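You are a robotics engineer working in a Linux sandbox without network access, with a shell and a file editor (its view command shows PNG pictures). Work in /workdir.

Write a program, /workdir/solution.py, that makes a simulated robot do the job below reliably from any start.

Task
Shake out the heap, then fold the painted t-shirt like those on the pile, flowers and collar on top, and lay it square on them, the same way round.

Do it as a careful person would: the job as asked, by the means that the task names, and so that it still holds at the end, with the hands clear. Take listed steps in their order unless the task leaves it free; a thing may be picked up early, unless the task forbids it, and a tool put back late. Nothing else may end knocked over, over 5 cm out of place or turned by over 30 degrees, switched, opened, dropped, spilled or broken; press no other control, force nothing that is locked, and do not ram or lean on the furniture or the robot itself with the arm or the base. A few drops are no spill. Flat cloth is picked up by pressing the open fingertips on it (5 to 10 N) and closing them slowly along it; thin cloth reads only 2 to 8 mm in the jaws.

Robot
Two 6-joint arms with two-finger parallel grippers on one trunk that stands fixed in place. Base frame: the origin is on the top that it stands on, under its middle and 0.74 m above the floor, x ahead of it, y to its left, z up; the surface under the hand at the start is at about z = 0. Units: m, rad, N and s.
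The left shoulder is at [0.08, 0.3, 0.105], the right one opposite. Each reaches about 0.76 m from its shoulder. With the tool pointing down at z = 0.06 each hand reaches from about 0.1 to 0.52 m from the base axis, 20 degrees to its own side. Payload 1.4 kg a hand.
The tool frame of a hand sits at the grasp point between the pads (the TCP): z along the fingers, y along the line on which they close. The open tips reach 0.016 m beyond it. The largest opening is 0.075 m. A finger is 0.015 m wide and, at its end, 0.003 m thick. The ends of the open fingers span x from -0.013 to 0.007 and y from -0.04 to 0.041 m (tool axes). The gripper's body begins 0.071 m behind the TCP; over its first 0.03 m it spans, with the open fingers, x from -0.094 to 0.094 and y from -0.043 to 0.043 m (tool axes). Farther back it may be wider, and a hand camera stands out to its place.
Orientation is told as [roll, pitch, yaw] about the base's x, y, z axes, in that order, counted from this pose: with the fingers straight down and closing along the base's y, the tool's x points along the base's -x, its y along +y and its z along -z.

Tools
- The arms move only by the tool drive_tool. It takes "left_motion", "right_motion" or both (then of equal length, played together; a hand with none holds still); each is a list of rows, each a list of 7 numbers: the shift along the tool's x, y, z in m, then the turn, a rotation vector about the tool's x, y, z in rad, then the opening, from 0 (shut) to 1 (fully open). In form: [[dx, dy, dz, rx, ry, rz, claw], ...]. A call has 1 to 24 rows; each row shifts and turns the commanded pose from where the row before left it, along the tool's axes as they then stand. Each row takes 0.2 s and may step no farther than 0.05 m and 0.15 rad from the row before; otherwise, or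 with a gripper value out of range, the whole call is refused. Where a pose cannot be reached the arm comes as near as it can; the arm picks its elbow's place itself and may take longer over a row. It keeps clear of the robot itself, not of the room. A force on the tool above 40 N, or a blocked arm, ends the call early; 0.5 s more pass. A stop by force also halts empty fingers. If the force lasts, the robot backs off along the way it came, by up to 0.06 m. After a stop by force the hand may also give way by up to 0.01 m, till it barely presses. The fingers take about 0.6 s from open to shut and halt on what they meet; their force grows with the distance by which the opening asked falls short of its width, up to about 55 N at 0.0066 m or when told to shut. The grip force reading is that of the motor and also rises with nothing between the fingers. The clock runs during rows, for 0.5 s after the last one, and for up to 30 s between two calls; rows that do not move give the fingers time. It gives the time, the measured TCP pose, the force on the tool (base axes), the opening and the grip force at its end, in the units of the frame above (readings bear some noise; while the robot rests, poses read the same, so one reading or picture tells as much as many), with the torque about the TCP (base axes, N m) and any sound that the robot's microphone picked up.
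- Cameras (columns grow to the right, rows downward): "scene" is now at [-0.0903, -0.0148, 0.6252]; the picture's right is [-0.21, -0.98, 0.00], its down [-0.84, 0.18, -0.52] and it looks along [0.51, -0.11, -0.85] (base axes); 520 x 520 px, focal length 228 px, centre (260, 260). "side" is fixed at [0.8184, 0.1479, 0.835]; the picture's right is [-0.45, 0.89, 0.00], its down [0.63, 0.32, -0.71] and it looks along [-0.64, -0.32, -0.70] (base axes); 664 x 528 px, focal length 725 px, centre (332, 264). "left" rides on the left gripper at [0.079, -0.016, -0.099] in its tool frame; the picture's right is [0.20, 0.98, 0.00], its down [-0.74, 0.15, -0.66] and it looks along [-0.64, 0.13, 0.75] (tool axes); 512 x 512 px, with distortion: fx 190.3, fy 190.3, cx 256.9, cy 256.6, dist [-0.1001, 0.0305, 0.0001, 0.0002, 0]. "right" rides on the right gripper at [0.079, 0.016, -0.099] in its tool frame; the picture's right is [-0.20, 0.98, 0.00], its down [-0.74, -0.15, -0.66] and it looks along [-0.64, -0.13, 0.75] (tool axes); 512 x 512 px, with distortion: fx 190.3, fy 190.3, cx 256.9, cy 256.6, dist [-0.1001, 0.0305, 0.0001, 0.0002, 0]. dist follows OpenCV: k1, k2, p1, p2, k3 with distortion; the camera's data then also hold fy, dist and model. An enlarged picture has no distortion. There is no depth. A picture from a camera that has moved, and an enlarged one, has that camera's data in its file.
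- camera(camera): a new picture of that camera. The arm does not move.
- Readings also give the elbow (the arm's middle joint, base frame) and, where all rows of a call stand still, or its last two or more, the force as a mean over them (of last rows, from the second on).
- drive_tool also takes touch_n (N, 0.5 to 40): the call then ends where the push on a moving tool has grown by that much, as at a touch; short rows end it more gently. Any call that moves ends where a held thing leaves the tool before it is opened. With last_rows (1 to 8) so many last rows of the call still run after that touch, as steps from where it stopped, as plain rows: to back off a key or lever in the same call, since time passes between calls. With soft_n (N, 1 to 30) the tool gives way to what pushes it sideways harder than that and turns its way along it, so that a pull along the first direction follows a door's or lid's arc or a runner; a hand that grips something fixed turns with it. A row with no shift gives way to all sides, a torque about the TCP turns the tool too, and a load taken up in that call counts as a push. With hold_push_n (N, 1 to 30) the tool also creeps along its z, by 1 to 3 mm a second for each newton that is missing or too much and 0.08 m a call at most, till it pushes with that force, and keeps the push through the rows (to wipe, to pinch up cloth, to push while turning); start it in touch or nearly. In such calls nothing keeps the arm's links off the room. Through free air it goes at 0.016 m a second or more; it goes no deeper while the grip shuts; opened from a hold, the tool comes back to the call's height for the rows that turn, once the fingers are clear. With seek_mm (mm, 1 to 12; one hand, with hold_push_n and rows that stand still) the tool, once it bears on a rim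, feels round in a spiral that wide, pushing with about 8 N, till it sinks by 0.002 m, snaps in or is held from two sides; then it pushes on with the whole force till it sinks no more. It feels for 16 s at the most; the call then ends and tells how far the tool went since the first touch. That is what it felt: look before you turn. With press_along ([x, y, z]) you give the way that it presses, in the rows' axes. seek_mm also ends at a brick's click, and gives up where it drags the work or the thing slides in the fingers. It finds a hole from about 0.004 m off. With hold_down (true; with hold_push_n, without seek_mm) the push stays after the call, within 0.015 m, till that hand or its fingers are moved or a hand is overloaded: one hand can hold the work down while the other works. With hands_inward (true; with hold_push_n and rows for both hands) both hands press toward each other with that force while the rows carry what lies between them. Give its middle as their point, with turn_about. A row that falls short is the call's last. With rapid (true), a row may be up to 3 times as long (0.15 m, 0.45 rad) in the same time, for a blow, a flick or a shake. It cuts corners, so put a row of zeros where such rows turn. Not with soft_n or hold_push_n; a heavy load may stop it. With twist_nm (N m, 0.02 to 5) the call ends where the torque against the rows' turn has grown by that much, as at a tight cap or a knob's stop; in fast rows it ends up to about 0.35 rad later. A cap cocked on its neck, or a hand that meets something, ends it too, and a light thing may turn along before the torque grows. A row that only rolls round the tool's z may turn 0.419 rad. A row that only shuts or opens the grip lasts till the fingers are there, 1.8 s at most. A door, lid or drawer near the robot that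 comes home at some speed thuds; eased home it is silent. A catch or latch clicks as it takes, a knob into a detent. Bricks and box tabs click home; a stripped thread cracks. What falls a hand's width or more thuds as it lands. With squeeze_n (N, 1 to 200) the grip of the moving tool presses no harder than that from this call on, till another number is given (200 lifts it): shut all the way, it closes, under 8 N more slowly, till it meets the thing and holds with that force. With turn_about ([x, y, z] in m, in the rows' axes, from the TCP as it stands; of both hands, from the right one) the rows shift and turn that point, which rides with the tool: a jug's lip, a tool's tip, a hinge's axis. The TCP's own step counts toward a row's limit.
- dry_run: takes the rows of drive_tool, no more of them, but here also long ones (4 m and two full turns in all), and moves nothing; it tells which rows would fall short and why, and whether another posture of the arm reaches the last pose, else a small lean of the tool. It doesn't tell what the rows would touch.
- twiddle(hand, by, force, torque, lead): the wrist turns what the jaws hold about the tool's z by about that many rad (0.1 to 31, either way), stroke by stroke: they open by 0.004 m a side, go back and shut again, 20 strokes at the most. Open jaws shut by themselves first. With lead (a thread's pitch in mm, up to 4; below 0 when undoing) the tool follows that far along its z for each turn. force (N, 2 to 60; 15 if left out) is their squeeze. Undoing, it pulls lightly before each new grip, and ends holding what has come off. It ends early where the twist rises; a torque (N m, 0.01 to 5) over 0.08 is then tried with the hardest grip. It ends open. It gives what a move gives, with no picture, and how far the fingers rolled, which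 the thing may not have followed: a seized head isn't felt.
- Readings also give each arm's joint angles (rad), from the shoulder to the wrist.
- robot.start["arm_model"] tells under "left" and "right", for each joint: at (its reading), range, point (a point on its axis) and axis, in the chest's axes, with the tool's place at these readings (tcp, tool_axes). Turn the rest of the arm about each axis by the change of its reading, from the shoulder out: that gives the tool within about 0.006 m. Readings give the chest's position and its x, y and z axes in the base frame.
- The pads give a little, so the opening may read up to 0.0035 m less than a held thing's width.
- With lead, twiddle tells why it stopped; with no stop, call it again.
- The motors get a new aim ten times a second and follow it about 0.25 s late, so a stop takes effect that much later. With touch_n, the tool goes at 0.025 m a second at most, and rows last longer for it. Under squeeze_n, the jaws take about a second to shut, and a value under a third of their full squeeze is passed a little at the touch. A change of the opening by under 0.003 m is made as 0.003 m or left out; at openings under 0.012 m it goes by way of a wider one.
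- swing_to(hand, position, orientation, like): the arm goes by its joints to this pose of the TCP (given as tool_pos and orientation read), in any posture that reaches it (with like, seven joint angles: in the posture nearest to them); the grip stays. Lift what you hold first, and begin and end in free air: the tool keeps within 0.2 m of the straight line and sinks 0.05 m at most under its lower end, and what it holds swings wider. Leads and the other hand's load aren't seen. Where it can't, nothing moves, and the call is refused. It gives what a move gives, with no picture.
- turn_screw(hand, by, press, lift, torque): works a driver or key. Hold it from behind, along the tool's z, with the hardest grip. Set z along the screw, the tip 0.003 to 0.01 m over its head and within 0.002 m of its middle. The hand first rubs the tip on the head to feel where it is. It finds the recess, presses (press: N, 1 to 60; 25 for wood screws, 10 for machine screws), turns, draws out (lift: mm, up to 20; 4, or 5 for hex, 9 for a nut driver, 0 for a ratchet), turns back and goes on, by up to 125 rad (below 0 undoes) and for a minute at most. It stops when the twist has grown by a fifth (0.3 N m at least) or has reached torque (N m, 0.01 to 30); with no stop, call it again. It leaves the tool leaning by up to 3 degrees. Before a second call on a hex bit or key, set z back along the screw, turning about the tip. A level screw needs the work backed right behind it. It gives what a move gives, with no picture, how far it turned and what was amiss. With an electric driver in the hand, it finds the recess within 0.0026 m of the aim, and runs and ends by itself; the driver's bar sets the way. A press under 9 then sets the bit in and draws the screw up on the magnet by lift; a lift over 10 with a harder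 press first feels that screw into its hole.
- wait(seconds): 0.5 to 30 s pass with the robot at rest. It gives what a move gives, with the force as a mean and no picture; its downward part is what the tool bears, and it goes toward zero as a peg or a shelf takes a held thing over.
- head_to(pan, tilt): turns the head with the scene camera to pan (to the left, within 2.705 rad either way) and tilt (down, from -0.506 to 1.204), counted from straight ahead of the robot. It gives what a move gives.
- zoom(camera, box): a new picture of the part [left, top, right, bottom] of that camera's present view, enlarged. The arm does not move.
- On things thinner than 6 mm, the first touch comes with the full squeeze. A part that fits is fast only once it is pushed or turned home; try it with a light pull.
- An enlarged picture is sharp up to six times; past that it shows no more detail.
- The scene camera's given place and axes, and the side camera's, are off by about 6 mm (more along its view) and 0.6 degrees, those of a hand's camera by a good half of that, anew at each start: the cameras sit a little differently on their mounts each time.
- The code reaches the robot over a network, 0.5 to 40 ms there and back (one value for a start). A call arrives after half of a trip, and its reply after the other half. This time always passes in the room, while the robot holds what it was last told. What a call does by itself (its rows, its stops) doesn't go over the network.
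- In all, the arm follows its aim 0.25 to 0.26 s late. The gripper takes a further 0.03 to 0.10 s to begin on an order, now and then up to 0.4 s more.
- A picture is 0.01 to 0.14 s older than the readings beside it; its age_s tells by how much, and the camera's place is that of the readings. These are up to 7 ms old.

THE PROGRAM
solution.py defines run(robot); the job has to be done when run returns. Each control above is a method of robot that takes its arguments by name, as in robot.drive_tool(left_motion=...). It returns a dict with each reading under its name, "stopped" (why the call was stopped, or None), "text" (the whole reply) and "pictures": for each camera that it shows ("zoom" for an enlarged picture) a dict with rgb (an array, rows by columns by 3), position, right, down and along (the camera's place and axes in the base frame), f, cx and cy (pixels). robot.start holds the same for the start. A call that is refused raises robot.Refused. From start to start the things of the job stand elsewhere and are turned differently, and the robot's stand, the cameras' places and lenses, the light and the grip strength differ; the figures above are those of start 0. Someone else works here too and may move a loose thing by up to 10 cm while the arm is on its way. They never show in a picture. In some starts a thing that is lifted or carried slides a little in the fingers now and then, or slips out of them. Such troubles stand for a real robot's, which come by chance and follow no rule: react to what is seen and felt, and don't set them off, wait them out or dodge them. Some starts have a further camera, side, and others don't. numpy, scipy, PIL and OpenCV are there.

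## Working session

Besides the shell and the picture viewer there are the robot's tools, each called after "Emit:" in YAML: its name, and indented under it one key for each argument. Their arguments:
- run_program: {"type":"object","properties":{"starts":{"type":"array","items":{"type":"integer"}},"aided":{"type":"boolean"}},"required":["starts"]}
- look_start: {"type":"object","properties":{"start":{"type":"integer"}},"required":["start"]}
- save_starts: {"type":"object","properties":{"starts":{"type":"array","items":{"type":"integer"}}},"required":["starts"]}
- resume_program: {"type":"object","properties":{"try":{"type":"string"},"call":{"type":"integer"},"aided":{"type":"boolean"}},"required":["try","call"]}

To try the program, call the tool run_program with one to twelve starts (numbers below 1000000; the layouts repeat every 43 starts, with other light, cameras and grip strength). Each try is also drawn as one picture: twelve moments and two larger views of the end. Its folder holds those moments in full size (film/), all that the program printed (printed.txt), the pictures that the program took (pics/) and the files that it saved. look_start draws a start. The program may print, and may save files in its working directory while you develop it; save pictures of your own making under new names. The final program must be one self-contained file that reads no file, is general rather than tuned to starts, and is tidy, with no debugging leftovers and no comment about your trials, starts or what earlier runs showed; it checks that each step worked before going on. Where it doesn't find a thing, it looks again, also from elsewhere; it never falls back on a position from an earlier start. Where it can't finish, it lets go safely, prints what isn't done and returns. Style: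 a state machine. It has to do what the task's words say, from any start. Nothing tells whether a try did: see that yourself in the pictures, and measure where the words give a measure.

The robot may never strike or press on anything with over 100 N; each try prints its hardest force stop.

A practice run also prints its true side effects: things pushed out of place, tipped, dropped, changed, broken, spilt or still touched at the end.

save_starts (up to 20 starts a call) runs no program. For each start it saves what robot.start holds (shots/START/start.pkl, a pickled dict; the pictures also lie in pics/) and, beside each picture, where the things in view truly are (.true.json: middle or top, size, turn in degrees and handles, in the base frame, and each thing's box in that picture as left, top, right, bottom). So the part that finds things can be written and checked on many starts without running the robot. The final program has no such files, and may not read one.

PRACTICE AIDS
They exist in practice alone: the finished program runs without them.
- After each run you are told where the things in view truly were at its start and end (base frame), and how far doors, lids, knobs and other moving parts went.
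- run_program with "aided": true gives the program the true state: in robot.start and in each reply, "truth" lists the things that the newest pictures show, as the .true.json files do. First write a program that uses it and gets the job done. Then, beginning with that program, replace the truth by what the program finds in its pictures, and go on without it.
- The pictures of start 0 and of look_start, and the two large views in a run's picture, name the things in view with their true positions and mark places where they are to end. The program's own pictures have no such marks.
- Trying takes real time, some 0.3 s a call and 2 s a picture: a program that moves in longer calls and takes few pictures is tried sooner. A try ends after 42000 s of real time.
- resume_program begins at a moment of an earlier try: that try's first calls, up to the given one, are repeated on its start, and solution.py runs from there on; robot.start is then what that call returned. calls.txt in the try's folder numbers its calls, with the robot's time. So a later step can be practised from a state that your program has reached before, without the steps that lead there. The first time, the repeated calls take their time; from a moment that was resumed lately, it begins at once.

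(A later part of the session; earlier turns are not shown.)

```bash
cd /workdir/dev; cat p3.py
```

```text
# ------------------------------------------------------------------ motion

def leg(step=0.048, rows=1, curved=False, **goals):
    """A stretch of way, straight or curved round the arm's foot.

    Each hand's goal is (point, axes, jaw), with None for no change.
    """
    return step, rows, curved, goals


class Arms:
    """Both arms, commanded by where their fingertips are to be."""

    def __init__(self, robot, eye):
        self.robot, self.room = robot, eye.room
        self.reply = robot.start
        self.error = {hand: np.zeros(9) for hand in HANDS}
        self.sent = {hand: self.reading(hand) for hand in HANDS}
        self.wish = {hand: self.sent[hand][1] for hand in HANDS}
        self.jaw = {hand: OPENING for hand in HANDS}
        self.rests = {}

    def find_rest(self, hand, eye, cloth):
        """A pose in which the arm hides the least of the table, and none of these points, from the scene camera."""
        swing, radius, z = np.mgrid[-1.3:0.65:0.1, 0.22:0.58:0.04, 0.1:0.17:0.06].reshape(3, -1)
        points = at(BASE[hand] + radius[:, None] * heading(-SIDE[hand] * swing), z)
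        axes = tool_axes(hand, points, np.outer(2 * z + 3 * (radius - 0.38).clip(0), [1, 0, 0]))
        balls = forward(hand, inverse(hand, points, axes))[2]
        table = at(np.mgrid[0.1:0.72:0.04, -0.4:0.45:0.04].reshape(2, -1).T, 0)
        table = table[self.room.inside(table) > 0]
        hidden = [(eye.uncovered(table, each, BALLS) < 0.02).mean() + 2 * (eye.uncovered(cloth, each, BALLS) < 0.04).mean() for each in balls]
        costs = (hidden + 10 * self.room.fault(hand, points, axes) + 2 * (0.035 - self.room.clearance(balls)).clip(0)
                 + 0.03 * norm(points - self.sent[hand][0]))
        self.rests[hand] = points[costs.argmin()], axes[costs.argmin()]

    def reading(self, hand):
        roll, pitch, yaw = self.reply[hand + "_orientation"]
        axes = turn(2, yaw) @ turn(1, pitch) @ turn(0, roll) @ DOWN
        return np.array(self.reply[hand + "_tool_pos"]) + axes @ TIP, axes

    @staticmethod
    def corrected(hand, pose, error):
        """The true pose behind a reading, given offsets of the joints and a shift."""
        tip, axes, _ = forward(hand, inverse(hand, *pose) + error[:6])
        return tip + error[6:], axes

    def uncorrected(self, hand, point, axes):
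        error = self.error[hand]
        return forward(hand, inverse(hand, point - error[6:], axes) - error[:6])[:2]

    def pose(self, hand):
        return self.corrected(hand, self.reading(hand), self.error[hand])

    def aim(self, hand):
        return self.corrected(hand, self.sent[hand], self.error[hand])

    def balls(self, hand):
        return forward(hand, inverse(hand, *self.pose(hand)))[2]

    def width(self, hand):
        return self.reply[hand + "_grip_width"]

    def trace(self, legs):
        """Each hand's way in small steps of point, attitude and jaw; its last wish for axes; where the legs end."""
        ways = {}
        for hand in HANDS:
            point, axes = self.aim(hand)
            ways[hand] = [np.r_[point, attitude(hand, point, axes), self.jaw[hand]]]
        wishes, marks = dict(self.wish), [0]
        for _, _, curved, goals in legs:
            ends = {hand: way[-1].copy() for hand, way in ways.items()}
            for hand, (point, wish, jaw) in goals.items():
                end = ends[hand]
                end[:3], end[6] = end[:3] if point is None else point, end[6] if jaw is None else jaw
                if point is not None or wish is not None:
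                    wishes[hand] = wishes[hand] if wish is None else wish
                    angles = attitude(hand, end[:3], wishes[hand])
                    if wish is None:
                        angles[2] = end[5] + wrap(angles[2] - end[5])
                    end[3:6] = self.room.lean(hand, end[:3], angles)[0]
            count = 1 + int(max(max(norm((ends[hand] - way[-1])[:3]) / 0.02, norm((ends[hand] - way[-1])[3:6]) / 0.12)
                                for hand, way in ways.items()))
            for hand, way in ways.items():
                steps = np.linspace(way[-1], ends[hand], count + 1)
                if curved:
                    outward = steps[[0, -1], :2] - BASE[hand]
                    swing, radius = np.linspace(*np.c_[bearing(outward), norm(outward)], count + 1).T
                    steps[:, :2] = BASE[hand] + radius[:, None] * heading(swing)
                way.extend(steps[1:])
            marks.append(marks[-1] + count)
        return {hand: np.array(way) for hand, way in ways.items()}, wishes, marks

    def plan(self, legs, unchecked=0):
        """The poses of each moving hand row by row, the last wishes for axes, and the worst fault on the way."""
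        ways, wishes, marks = self.trace(legs)
        moving = [hand for hand in HANDS if any(hand in each[-1] for each in legs)]
        for hand in moving:
            ways[hand][:, 3:6] = self.room.lean_along(hand, ways[hand][:, :3], ways[hand][:, 3:6])
        poses = {hand: (way[:, :3], tool_axes(hand, way[:, :3], way[:, 3:6])) for hand, way in ways.items()}
        faults = [self.room.fault(hand, *poses[hand]) for hand in moving] + [crowding(poses["left"], poses["right"])]
        shifts = np.max([norm(np.diff(points, axis=0)) for points, _ in poses.values()], 0)
        turns = np.max([Rotation.from_matrix(axes[:-1].swapaxes(1, 2) @ axes[1:]).magnitude() for _, axes in poses.values()], 0)
        grace = (1.3 - np.r_[0, np.cumsum(shifts)] / 0.2).clip(0, 1)
        fault = max((each - each[0] * grace)[marks[unchecked]:].max() for each in faults)
        stations, careful = [], 0.6 * ndimage.minimum_filter1d(apart(poses["left"], poses["right"]), 7)[1:].clip(0.04)
        for (step, count, _, _), first, last in zip(legs, marks, marks[1:]):
            steps = np.minimum(step, careful + 2 * (careful - 0.04).clip(0))
            times = np.maximum(np.maximum(shifts / steps, turns / np.where(steps > 0.05, 0.3, 0.14))[first:last], 1e-6)
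            times = np.r_[0, np.cumsum(times)]
            count = max(count, int(np.ceil(times[-1] - 0.03)))
            stations += list(np.interp(np.linspace(0, times[-1], count + 1)[1:], times, np.arange(first, last + 1)))
        rows = {hand: np.array([np.interp(stations, np.arange(len(column)), column) for column in ways[hand].T]).T for hand in moving}
        return ({hand: [(row[:3], tool_axes(hand, row[:3], row[3:6]), row[6]) for row in rows[hand]] for hand in moving},
                wishes, fault)

    def rows(self, ways, most_shift, most_turn):
        """Relative rows for drive_tool; a step that is too long is cut up."""
        rows = {hand: [] for hand in ways}
        last = {hand: (self.sent[hand][0] - self.sent[hand][1] @ TIP, self.sent[hand][1]) for hand in ways}
        for poses in zip(*ways.values()):
            goals = {hand: (point - axes @ TIP, axes, jaw) for hand, (point, axes, jaw) in zip(ways, poses)}
            parts = int(max(max(norm(goals[hand][0] - last[hand][0]) / most_shift,
                                norm(rotvec(last[hand][1], goals[hand][1])) / most_turn) for hand in ways)) + 1
            for hand, (point, axes, jaw) in goals.items():
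                shift, spin = (point - last[hand][0]) / parts, rotvec(last[hand][1], axes) / parts
                frame = last[hand][1]
                for _ in range(parts):
                    rows[hand].append([float(v) for v in (*(frame.T @ shift), *spin, np.clip(jaw / OPENING, 0, 1))])
                    frame = frame @ Rotation.from_rotvec(spin).as_matrix()
                last[hand] = point, axes
        return rows

    def move(self, *legs):
        self.move_best([legs])

    def press(self, *legs):
        """Play legs whose goals lie beyond what the hands touch."""
        self.play(*self.plan(legs)[:2], False)

    def move_best(self, routes):
        legs, ways, wishes = self.choose(routes)
        self.play(ways, wishes, any(each[0] > 0.05 for each in legs))

    def choose(self, routes):
        """The first clear one of the routes, else the best if it is nearly clear, with its plan."""
        plans = []
        for legs in routes:
            plans.append((legs, *self.plan(legs)))
            if plans[-1][3] < 0.004:
                break
        *best, fault = min(plans, key=lambda plan: plan[3])
        if fault > 0.014:
            raise Setback("the arms have no clear way")
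        return best

    def move_true(self, legs):
        """Play legs with the hands' lag made up for, if there is room for that."""
        self.move_best([self.made_up(legs), legs])

    def play(self, ways, wishes, rapid):
        ways = {hand: [(*self.uncorrected(hand, point, axes), jaw) for point, axes, jaw in way]
                for hand, way in ways.items()}
        rows = self.rows(ways, *((0.149, 0.449) if rapid else (0.0499, 0.149)))
        self.wish = wishes
        options = {"rapid": True} if rapid else {}
        for first in range(0, max(map(len, rows.values())), 24):
            part = {hand + "_motion": rows[hand][first:first + 24] for hand in rows}
            self.reply = self.robot.drive_tool(**part, **options)
            stopped = self.reply["stopped"]
            trouble = stopped or ("hand out of reach" in self.reply["text"] and "a hand fell short")
            if trouble:
                for hand in ways:
                    self.jaw[hand] = part[hand + "_motion"][-1][6] * OPENING
                    self.settle(hand, not stopped)
                raise Setback(trouble)
        for hand, way in ways.items():
            self.sent[hand], self.jaw[hand] = way[-1][:2], way[-1][2]

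    def settle(self, hand, anew):
        """Take the measured pose for the commanded one, as it is after a stop or else once it is sent anew."""
        self.sent[hand] = self.reading(hand)
        if anew:
            with suppress(self.robot.Refused):
                self.reply = self.robot.swing_to(hand=hand, position=self.reply[hand + "_tool_pos"], like=self.reply[hand + "_joint angles"],
                                                 orientation=self.reply[hand + "_orientation"])

    @staticmethod
    def pressing(hand, point, axes, force):
        """The pose to send a hand to, so that its soft joints press straight down at a point with a force."""
        q = inverse(hand, point, axes)
        levers = (forward(hand, q[..., None, :] + 0.01 * np.eye(6))[0] - forward(hand, q[..., None, :])[0])[..., 2] / 0.01
        tip, axes, _ = forward(hand, q - force * levers / STIFFNESS)
        return tip - 0.004 * UP, axes

    def pinch_options(self, hand, point, closing, slack, sweep):
        """Poses with level fingertips that close near a direction and start so far along it, and their costs."""
        swerve, flip, tilt = (a.ravel() for a in np.meshgrid(
            np.radians(np.arange(-90, 90, 10)), [0, np.pi], np.radians(np.arange(-54, 55, 6))))
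        axes = turn(2, bearing(closing) - np.pi / 2 + swerve + flip) @ turn(1, tilt) @ DOWN
        starts = point + sweep * along_jaws(axes, closing)
        faults = sum(self.room.fault(hand, *pose) for pose in
                     ((starts, axes), self.pressing(hand, point, axes, 8.0), (starts + 0.055 * UP, axes)))
        roll = attitude(hand, point, axes)[:, 2]
        return starts, axes, 1000 * faults + 0.1 * (swerve / slack) ** 2 + 2 * tilt ** 2 + 8 * tilt ** 4 + 0.1 * roll ** 2 + 100 * (np.abs(roll) > 1.85)

    def attitudes(self, ways, wishes):
        """Legs that take both hands on from their first poses, turned as nearly as room allows to the wished axes; their cost."""
        grid = np.mgrid[-0.6:1.81:0.15, -0.9:0.91:0.3, -1.8:1.81:0.45].reshape(3, -1).T
        stages = []
        for i in range(len(ways["left"])):
            options, edge = [], unit(ways["left"][i] - ways["right"][i])
            for hand in HANDS:
                point, wish = ways[hand][i], wishes[hand][i]
                angles = np.vstack([attitude(hand, point, wish), grid])
                axes = tool_axes(hand, point, angles)
                balls = forward(hand, inverse(hand, point, axes))[2]
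                costs = 300 * self.room.fault(hand, point, axes) + 2 * (1 - axes @ (edge @ wish) @ edge) + 0.7 * (1 - axes[:, :, 2] @ wish[:, 2])
                best = np.argsort(costs)[:150] if stages else [0]
                options.append((angles[best], costs[best], balls[best, 4:]))
            angles, costs, balls = zip(*options)
            gaps = cdist(balls[0].reshape(-1, 3), balls[1].reshape(-1, 3)).reshape(balls[0].shape[:2] * 2) - BALLS[4:, None, None] - BALLS[4:]
            total = costs[0][:, None] + costs[1] + 400 * (0.03 - gaps.min((1, 3))).clip(0)
            changes = [cdist(now, before, "sqeuclidean") for now, before in zip(angles, stages[-1][0] if stages else angles)]
            if stages:
                total += (((stages[-1][1] + changes[0][..., None]).min(1))[:, None] + changes[1]).min(2)
            stages.append((angles, total, changes))
        legs, ahead = [], 0
        for i, (angles, total, changes) in reversed(list(enumerate(stages))):
            picks = np.unravel_index((total + ahead).argmin(), total.shape)
            ahead = changes[0][picks[0]][:, None] + changes[1][picks[1]]
            legs.insert(0, leg(0.035, **{hand: (ways[hand][i], tool_axes(hand, ways[hand][i], each[pick]), None)
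                                         for hand, each, pick in zip(HANDS, angles, picks)}))
        return legs[1:], stages[-1][1].min()

    def made_up(self, legs):
        """The legs with their goals shifted by as much as the hands now trail and sag."""
        lags = {hand: np.clip(self.aim(hand)[0] - self.pose(hand)[0], -0.012, [0.012, 0.012, 0.03]) for hand in HANDS}
        return [(*pace, {hand: (point + lags[hand], *rest) for hand, (point, *rest) in goals.items()}) for *pace, goals in legs]

    def detour(self, goals):
        """Legs by which the hands get round each other and the room, found by growing random trees from both ends."""
        poses = [{hand: self.aim(hand) for hand in HANDS}, {hand: goals.get(hand, self.aim(hand))[:2] for hand in HANDS}]
        ends = np.array([[np.r_[point, self.room.lean(hand, point, attitude(hand, point, axes))[0]]
                          for hand, (point, axes) in each.items()] for each in poses])
        scale, moving = np.array([1.0, 1.0, 1.0, 0.2, 0.2, 0.12]), np.array([[hand in goals] for hand in HANDS])

        def faults(states):
            pair = [(each[:, :3], tool_axes(hand, each[:, :3], each[:, 3:])) for hand, each in zip(HANDS, states.swapaxes(0, 1))]
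            floor = (ends[:, None, :, 2] + 0.4 * (norm(states[..., :2] - ends[:, None, :, :2]) - 0.03).clip(0)).min(0).clip(None, 0.07)
            return sum(map(self.room.fault, HANDS, *zip(*pair))) + crowding(*pair) + (floor - states[..., 2]).clip(0).sum(-1)

        def advance(here, there):
            states = np.linspace(here, there, 2 + int(norm((there - here) * scale).max() / 0.015))
            grace = (1.3 - norm((states - ends[:, None]) * scale).max(-1) / 0.15).clip(0, 1)
            good = np.argmax(np.r_[faults(states) > 0.002 + end_faults @ grace, True])
            return states[good - 1 if good == len(states) else max(good - 2, 0)]

        def grow(tree, target):
            path = min(tree, key=lambda path: np.square((path[-1] - target) * scale).sum())
            tree.append([*path, advance(path[-1], target)])
            return tree[-1][-1]

        end_faults, trees, dice = faults(ends), [[[end]] for end in ends], np.random.default_rng(0)
        for count in range(500):
            target = ends[0] + dice.uniform(-0.3, 1.3, (2, 1)).clip(0, 1) * (ends[1] - ends[0])
            target += moving * dice.uniform(0, 0.14, (2, 1)) * dice.normal(size=(2, 6)) / scale
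            reached = grow(trees[count % 2], target)
            if np.allclose(grow(trees[1 - count % 2], reached), reached):
                path = trees[0][-1] + trees[1][-1][-2::-1]
                while len(path) > 1:
                    path = next((path[i:] for i in range(len(path) - 1, 1, -1) if np.allclose(advance(path[0], path[i]), path[i])), path[1:])
                    yield leg(0.06, **{hand: (state[:3], tool_axes(hand, state[:3], state[3:]), goals[hand][2])
                                       for hand, state in zip(HANDS, path[0]) if hand in goals})
                return
        raise Setback("the arms have no clear way")

    def travel(self, **goals):
        """Go through free air to goals, coming from above where there is room for that."""
        def routes():
            lifts = {hand: (at(self.aim(hand)[0], 0.09), None, None) for hand in goals if self.aim(hand)[0][2] < 0.07}
            overs = {hand: (at(point, max(0.09, point[2])), *rest) for hand, (point, *rest) in goals.items()}
            downs = {hand: goal for hand, goal in goals.items() if goal[0][2] < 0.09}
            yield [each for each in (leg(0.07, **lifts), leg(0.08, curved=True, **overs), leg(0.03, **downs)) if each[-1]]
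            yield list(self.detour(goals))

        self.move_best(routes())

    def park(self, *hands):
        """Take hands out of the scene camera's view of the table."""
        goals = {hand: (*self.rests[hand], None) for hand in hands or HANDS if norm(self.aim(hand)[0] - self.rests[hand][0]) > 0.04}
        if goals:
            self.travel(**goals)


def calibrate(arms, eye):
    """Show the fingertips over free spots of the table, touch them, and fit the arms' and the camera's errors."""
    grid, room = eye.GRID, eye.room
    sights, touches = [], []
    for hand in HANDS:
        options = []
        for xy in np.mgrid[0.16:0.6:0.035, -0.3:0.31:0.035].reshape(2, -1).T:
            point = at(xy, 0.04)
            angles, fault = room.lean(hand, point, np.zeros(3))
            if fault > 0 or abs(angles[0]) > 0.5 or room.inside(xy) < 0.05:
                continue
            axes = tool_axes(hand, point, angles + np.outer([-0.9, -0.45, 0, 0.45, 0.9], UP))
            poses = {hand: (point, axes), OTHER[hand]: arms.aim(OTHER[hand])}
            faults = room.fault(hand, point, axes) + room.fault(hand, at(xy, 0), axes) + crowding(poses["left"], poses["right"])
            margins = [min(eye.uncovered(point, balls[:-2], BALLS[:-2] + 0.012), eye.uncovered(point, arms.balls(OTHER[hand]), BALLS))
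                       for balls in forward(hand, inverse(hand, point, axes))[2]] - 100 * faults
            if margins.max() > 0.02:
                options.append((point, axes[margins.argmax()]))
        tried, wanted = [], len(sights) + 6
        while len(sights) < wanted and len(tried) < 9:
            free = -grid.depth(eye.view().cloth)
            options = [(point, axes) for point, axes in options if grid.sample(free, point) > 0.05]
            if not options:
                break
            apart = [min([norm(point - t) for t in tried], default=-norm(point - [0.3, 0, 0])) for point, _ in options]
            point, axes = options.pop(int(np.argmax(apart)))
            tried.append(point)
            try:
                arms.travel(**{hand: (point, axes, 0.0)})
                pose = arms.reading(hand)
                picture = eye.close_up([pose[0] + 0.07 * at(heading(k * np.pi / 2), 0) for k in range(4)])
                pixel = find_fingertip(picture, pose[0], pose[1][:, 2])
                if pixel is not None:
                    sights.append((hand, pose, picture, pixel))
                arms.press(leg(0.008, **{hand: (*arms.pressing(hand, at(point, -0.004), axes, 4.0), None)}))
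                touches.append((hand, arms.reading(hand)))
            except Setback:
                continue
        arms.park(hand)
    fit_errors(arms, eye, sights, touches)
    return sights, touches


def fit_errors(arms, eye, sights, touches):
    spread = np.array([0.01] * 3 + [0.006] * 3 + ([0.015, 0.015, 0.02, 0.04, 0.04, 0.03] + [0.003] * 3) * 2)

    def misfit(x):
        errors = dict(zip(HANDS, x[6:].reshape(2, 9)))
        gaps = [Arms.corrected(hand, pose, errors[hand])[0][2] for hand, pose in touches]
        for hand, pose, picture, pixel in sights:
            point, _ = Arms.corrected(hand, pose, errors[hand])
            gaps += list((project(picture, point, x[:6]) - pixel) * norm(point - picture["position"]) / picture["f"])
        return np.array(gaps) / 0.002

    def soft(x):
        gaps = misfit(x * spread)
        return np.r_[gaps / (1 + (gaps / 2.5) ** 2) ** 0.35, x]

    x = least_squares(soft, np.zeros(24), max_nfev=12).x * spread
    eye.error = x[:6]
    arms.error = dict(zip(HANDS, x[6:].reshape(2, 9)))
    return misfit(x) * 2
```

```bash
cd /workdir/dev; cat p4.py
```

```text
# ---------------------------------------------------------- handling cloth

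class Sight:
    """The shirt in one view: its cells, the tips of its outline, and whether it shows flowers."""

    def __init__(self, view, mask):
        self.view, self.grid, self.mask = view, view.grid, mask
        self.middle = self.grid.xy[mask].mean(0)
        self.flowers = self.grid.xy[mask & view.yellow]
        self.rim = self.grid.outline(mask)
        disc = np.mgrid[-1:1.01:0.2, -1:1.01:0.2].reshape(2, -1).T
        disc = disc[norm(disc) < 1.01] * 0.04
        covered = self.grid.sample(mask, self.rim[:, None] + disc)
        share = ndimage.uniform_filter1d(covered.mean(1), 5, mode="wrap")
        peaks = np.flatnonzero((share == ndimage.minimum_filter1d(share, 25, mode="wrap")) & (share < 0.43))
        self.corners = []
        for i in peaks[np.argsort(share[peaks])]:
            if all(norm(self.rim[i] - corner[0]) > 0.015 for corner in self.corners):
                self.corners.append((self.rim[i], unit(covered[i] @ disc), share[i]))


class Site:
    """A place and direction on the table at which a move, told in its own frame, is made."""

    def __init__(self, origin, angle):
        self.origin, self.angle = origin, np.asarray(angle)

    def __call__(self, points):
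        points = np.asarray(points, float)
        if self.angle.ndim:
            points = points[..., None, :]
        return at(self.origin + spun(points[..., :2], self.angle), points[..., 2])

    def ways(self, ways):
        return {hand: self(way) for hand, way in ways.items()}


class Bench:
    """The robot at its table: what it sees, and the moves that it makes with cloth."""

    def __init__(self, robot):
        self.eye = Eye(robot)
        self.room, self.grid = self.eye.room, self.eye.GRID
        self.arms = Arms(robot, self.eye)
        self.reach = Reach(self.room)
        self.pile = None
        self.holding = set()

    def look(self):
        view = self.eye.view()
        self.pile.follow(view)
        table = self.room.inside(self.grid.xy) > -0.15
        parts = blobs(morph(view.cloth & table & ~self.pile.mask(self.grid), cv2.MORPH_OPEN, 2), 1500)
        if not parts:
            raise Setback("the shirt is not to be seen")
        return Sight(view, parts[0])

    def grips(self, *choices, slack=0.6, sweep=0.0):
        """Poses to pinch in and their cost, the best first; a choice gives each hand a point and a way of closing."""
        found = []
        for spots in choices:
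            options = {hand: (self.arms.aim(hand)[0][None, None], self.arms.aim(hand)[1][None], np.zeros(1), np.ones(1)) for hand in HANDS}
            for hand, (point, closing) in spots.items():
                starts, axes, costs = self.arms.pinch_options(hand, point, closing, slack, sweep)
                costs += 100 * (self.room.inside(point) < 0.02) + 100 * (self.pile.distance(point) < 0.025)
                best = np.argsort(costs)[:90]
                options[hand] = np.stack(np.broadcast_arrays(point, starts[best] + 0.04 * UP)), axes[best], costs[best], axes[best, :2, 1] @ closing > 0
            left, right = options["left"], options["right"]
            gaps = apart((left[0][:, :, None], left[1][:, None]), (right[0][:, None], right[1])).min(0)
            costs = left[2][:, None] + right[2] + 1200 * (0.026 - gaps).clip(0) + 12 * (0.05 - gaps).clip(0)
            flips = 2 * left[3][:, None] + right[3]
            for flip in np.unique(flips):
                best = np.unravel_index(np.where(flips == flip, costs, np.inf).argmin(), costs.shape)
                found.append(({hand: (spots[hand][0], options[hand][1][i]) for hand, i in zip(HANDS, best) if hand in spots}, costs[best]))
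        return sorted(found, key=lambda each: each[1])

    @staticmethod
    def either_way(*spots):
        return [dict(zip(HANDS, order)) for order in (spots, spots[::-1])]

    def best_course(self, choices, course):
        """Of the ways to pinch, the one that best allows the course to follow; gives it, and the legs of that course."""
        plans = []
        for grips, cost in choices:
            if cost < min(choices[0][1] + 5, 14):
                legs, more = self.arms.attitudes(*course(grips))
                lifted = leg(**{hand: (point + 0.025 * UP, axes, None) for hand, (point, axes) in grips.items()})
                fault = self.arms.plan([lifted, *legs], 1)[2]
                plans += [(cost + 0.25 * more + 300 * fault, grips, legs)] * int(fault < 0.014)
                print('  course', round(cost, 1), round(more, 1), round(fault, 3), [attitude(h, *grips[h]).round(1).tolist() for h in HANDS])
        if not plans:
            raise Setback("the hands have no room for the next move")
        return min(plans, key=lambda plan: plan[0])[1:]

    def close_pinches(self, points):
        """What it costs to pinch an edge, closing across it, at each of many close pairs of points."""
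        flip, tilt = np.meshgrid([0, np.pi], [0.0, 0.22, 0.44, 0.66], indexing="ij")
        costs, balls = [], []
        for hand in HANDS:
            point = points[hand][:, None, None]
            axes = turn(2, bearing(point - points[OTHER[hand]][:, None, None])) @ turn(1, tilt) @ turn(2, flip) @ DOWN
            costs.append(200 * self.room.fault(hand, point, axes) + 3 * tilt ** 2)
            balls.append(forward(hand, inverse(hand, point, axes))[2][..., 6:, :].astype(np.float32))
        gaps = gap(balls[0][:, :, :, None, None], BALLS[6:], balls[1][:, None, None], BALLS[6:])
        return (costs[0][..., None, None] + costs[1][:, None, None] + 150 * (0.032 - gaps).clip(0)).min((1, 2, 3, 4))

    def pinch(self, grips, opening=0.04, outward=np.zeros(2), force=7.0):
        """Press the open fingertips on the cloth, close them slowly along it and lift a little.

        Given the way out of the cloth, the inner finger stays put while the other sweeps in all layers of the edge.
        """
        arms = self.arms
        starts = {hand: point + opening / 2 * along_jaws(axes, outward) for hand, (point, axes) in grips.items()}
        ends = {hand: point for hand, (point, _) in grips.items()}

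        def above(points, height):
            return {hand: (point + lag[hand] + height * UP, grips[hand][1], None) for hand, point in points.items()}

        def pressed(points, share, jaw=None):
            return {hand: (*arms.pressing(hand, point + lag[hand], grips[hand][1], share * force), jaw) for hand, point in points.items()}

        arms.travel(**{hand: (point + 0.055 * UP, grips[hand][1], opening) for hand, point in starts.items()})
        lag = {hand: at(point - arms.pose(hand)[0], 0) for hand, point in starts.items()}
        self.holding |= set(grips)
        arms.press(leg(0.02, **above(starts, 0.006)), leg(rows=3, **pressed(starts, 0.9)))
        try:
            arms.press(leg(rows=7, **pressed(ends, 1.15, 0.0)), leg(rows=2, **pressed(ends, 1.0)))
        except Setback:
            arms.press(leg(rows=3, **pressed(ends, 1.0, 0.0)))
        arms.press(leg(0.02, **above(ends, 0.025)))
        self.check_hold()

    def check_hold(self):
        if any(self.arms.width(hand) < 0.001 for hand in self.holding):
            raise Setback("a hand holds no cloth")

    def release(self, *hands, rise=0.06, stroke=np.zeros(2)):
        """Let go, smooth the pinched edges with a stroke, and draw the fingers back and up."""
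        arms = self.arms

        def each(share, back, jaw=None):
            aims = {hand: arms.aim(hand) for hand in hands}
            return {hand: (point + at(share * stroke, 0.003) + back * unit(0.6 * UP - axes[:, 2]), None, jaw) for hand, (point, axes) in aims.items()}

        arms.move_best([leg(rows=3, **each(0.4 * reach, 0, 0.03)), leg(0.02, **each(reach, 0)), leg(0.03, **each(reach, share * rise))]
                       for reach, share in ((1, 1), (1, 0.5), (0.4, 1), (0, 1), (0, 0.5), (0, 0)))
        self.holding -= set(hands)

    def unfit(self, xy):
        """How bad a place on the table is for cloth to lie."""
        xy = xy[..., :2]
        feet = np.minimum(np.minimum(norm(xy - BASE["left"]), norm(xy - BASE["right"])), norm(xy)) - 0.06
        walls = self.room.from_walls(xy)
        room = np.array([self.pile.distance(xy) - 0.01, feet, self.room.inside(xy), walls - 0.03, xy[..., 0] - 0.04])
        return (30 * (-room).clip(0) + 2 * (0.04 - room).clip(0, 0.04)).sum(0)

    def sites(self, ways, cloth, angles, later, trouble):
        """Sites at which the hands can follow their ways, the cloth finds room and later points are in reach."""
        x, y, angle = (a.ravel() for a in np.meshgrid(np.arange(0.12, 0.56, 0.015), np.arange(-0.33, 0.34, 0.015), angles))
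        origin, costs = np.c_[x, y], 0.5 * np.hypot(x - 0.3, y)

        def reaching(site, points):
            return sum(np.min([self.reach.cost(hand, site(each)) for hand in HANDS if key != OTHER[hand]], 0).max(0)
                       for key, each in points.items())

        def crowded(site):
            points = {hand: site(ways[hand]) if hand in ways else self.arms.aim(hand)[0] for hand in HANDS}
            return 50 * crowding(*[(point, self.holding_axes(hand, point)) for hand, point in points.items()]).max(0)

        for term, keep in ((lambda site: reaching(site, {hand: way[[0, -1]] for hand, way in ways.items()}), 12000),
                           (lambda site: reaching(site, ways) + reaching(site, later) + self.unfit(site(cloth)).sum(0), 1200),
                           (trouble, 400), (crowded, 400)):
            costs = costs + term(Site(origin, angle))
            best = np.argsort(costs)[:keep]
            origin, angle, costs = origin[best], angle[best], costs[best]
        penalties = np.zeros(len(costs))
        for _ in range(10):
            best = (costs + penalties).argmin()
            yield Site(origin[best], angle[best]), costs[best]
            penalties += 0.5 * (norm(origin - origin[best]) + 0.2 * np.abs(angle - angle[best]) < 0.035)

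    def site(self, ways, cloth, angles, later, trouble=lambda site: 0):
        """The best of the sites whose ways the arms can really take, and its cost."""
        tried = []
        for site, cost in self.sites(ways, np.array(cloth), np.radians(angles), later, trouble):
            extra = 200 * self.arms.plan(self.along(site.ways(ways)), 1)[2]
            tried.append((site, cost + extra))
            if extra < 0.3:
                break
        return min(tried, key=lambda each: each[1])

    @staticmethod
    def holding_axes(hand, point):
        """Axes for hanging cloth, the fingers pointing the more outward the higher and farther they are."""
        tilt = np.minimum(2.4 * point[..., 2] + 3 * (norm(point[..., :2] - BASE[hand]) - 0.48).clip(0), 1.3)
        return tool_axes(hand, point, tilt[..., None] * [1, 0, 0])

    def along(self, ways, step=0.06):
        """Legs that take held cloth through each hand's points."""
        return [leg(step, **{hand: (point, self.holding_axes(hand, point), None) for hand, point in zip(ways, points)})
                for points in zip(*ways.values())]

    def hoist(self, ways):
        """Lift held cloth to the first points of the ways, straight or else by going up them backward."""
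        heres = {hand: self.arms.aim(hand)[0] for hand in ways}
        last = len(next(iter(ways.values()))) - 1
        routes = []
        for join in dict.fromkeys((last // 2, 1, 0, last)):
            for rise in (0.12, 0.04):
                first = {hand: (at(here + 0.15 * (ways[hand][join] - here), here[2] + rise), None, None) for hand, here in heres.items()}
                routes.append([leg(0.07, **first), *self.along({hand: way[join::-1] for hand, way in ways.items()}, 0.07)])
        self.arms.move_best(routes)
        self.check_hold()

    def shake(self, ways, times=2):
        """Jerk the hanging cloth to and fro at the first points of the ways."""
        rest = leg(**{hand: (None, None, None) for hand in ways})
        jerks = [{hand: [way[0] + size * unit((way[1] - way[0]) * [1, 1, drop]), way[0]] for hand, way in ways.items()}
                 for size, drop in ((0.1, 0.2), (0.07, 0.5), (0.05, 1.0))]
        self.arms.move_best([*self.along(jerk, 0.14), rest] * times for jerk in jerks)
        self.check_hold()

    def draw(self, ways, step=0.06):
        """Lay hanging cloth down by drawing it along the table."""
        self.arms.move(*self.along({hand: way[1:] for hand, way in ways.items()}, step))
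        self.check_hold()

    def stretch(self):
        """Draw the hands apart, low over the table, till the cloth between them is taut; gives its length."""
        def ways(span):
            return {hand: np.array([[0.0, SIDE[hand] * span / 2, z] for z in (0.15, 0.12)]) for hand in HANDS}

        def measured():
            return norm(self.arms.pose("left")[0] - self.arms.pose("right")[0])

        site, _ = self.site(ways(0.5), [(x, y, 0) for x in (-0.08, 0.08) for y in (-0.2, 0, 0.2)], np.arange(-60, 61, 10), {})
        span = float(np.clip(measured() + 0.04, 0.3, 0.5))
        self.hoist(site.ways(ways(span)))
        while span - measured() < 0.018 and span < 0.5:
            span = min(span + 0.06, 0.5)
            self.draw({hand: way[::-1] for hand, way in site.ways(ways(span)).items()})
        return span - 2 * max(span - measured() - 0.012, 0)

    def fold(self, choices, target, arch, opening=0.04, outward=np.zeros(2)):
        """Pinch the cloth, carry the pinched points over in an arch to their targets, and let go."""
        angles = np.radians([0, 40, 70, 100, 130, 155, 180])[:, None]
        shares = (1 - np.cos(angles)) / 2
        start = sum(point for point, _ in choices[0][0].values()) / 2
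        onward = unit((target(start) - start)[:2])
        leaning = Rotation.from_rotvec(0.8 * shares * at(across(onward), 0)).as_matrix()

        def course(grips):
            shifts = {hand: target(point) - point for hand, (point, _) in grips.items()}
            return ({hand: grips[hand][0] + shares * shift + (0.02 + arch * np.sin(angles) * norm(shift) / 2) * UP for hand, shift in shifts.items()},
                    {hand: leaning @ axes for hand, (_, axes) in grips.items()})

        grips, legs = self.best_course(choices, course)
        self.pinch(grips, opening, outward)
        self.arms.move(*legs[:-1])
        self.arms.move_true(legs[-1:])
        self.check_hold()
        self.release(*HANDS, stroke=0.022 * onward)

    def put_down(self):
        """Lower whatever the hands hold toward the middle of the table and let it go."""
        arms = self.arms
        heres = {hand: arms.aim(hand)[0] for hand in self.holding}
        try:
            if any(here[2] > 0.12 and arms.width(hand) > 0.001 for hand, here in heres.items()):
                spots = {hand: np.array([0.28, 0.12 * SIDE[hand] * (len(heres) - 1), 0.1]) for hand in heres}
                arms.move_best([self.along({hand: [at(here + share * (spots[hand] - here), 0.1), spots[hand]]
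                                            for hand, here in heres.items()}) for share in (0.9, 0.5, 0.0)])
        finally:
            if heres:
                self.release(*heres, rise=0.04)
```

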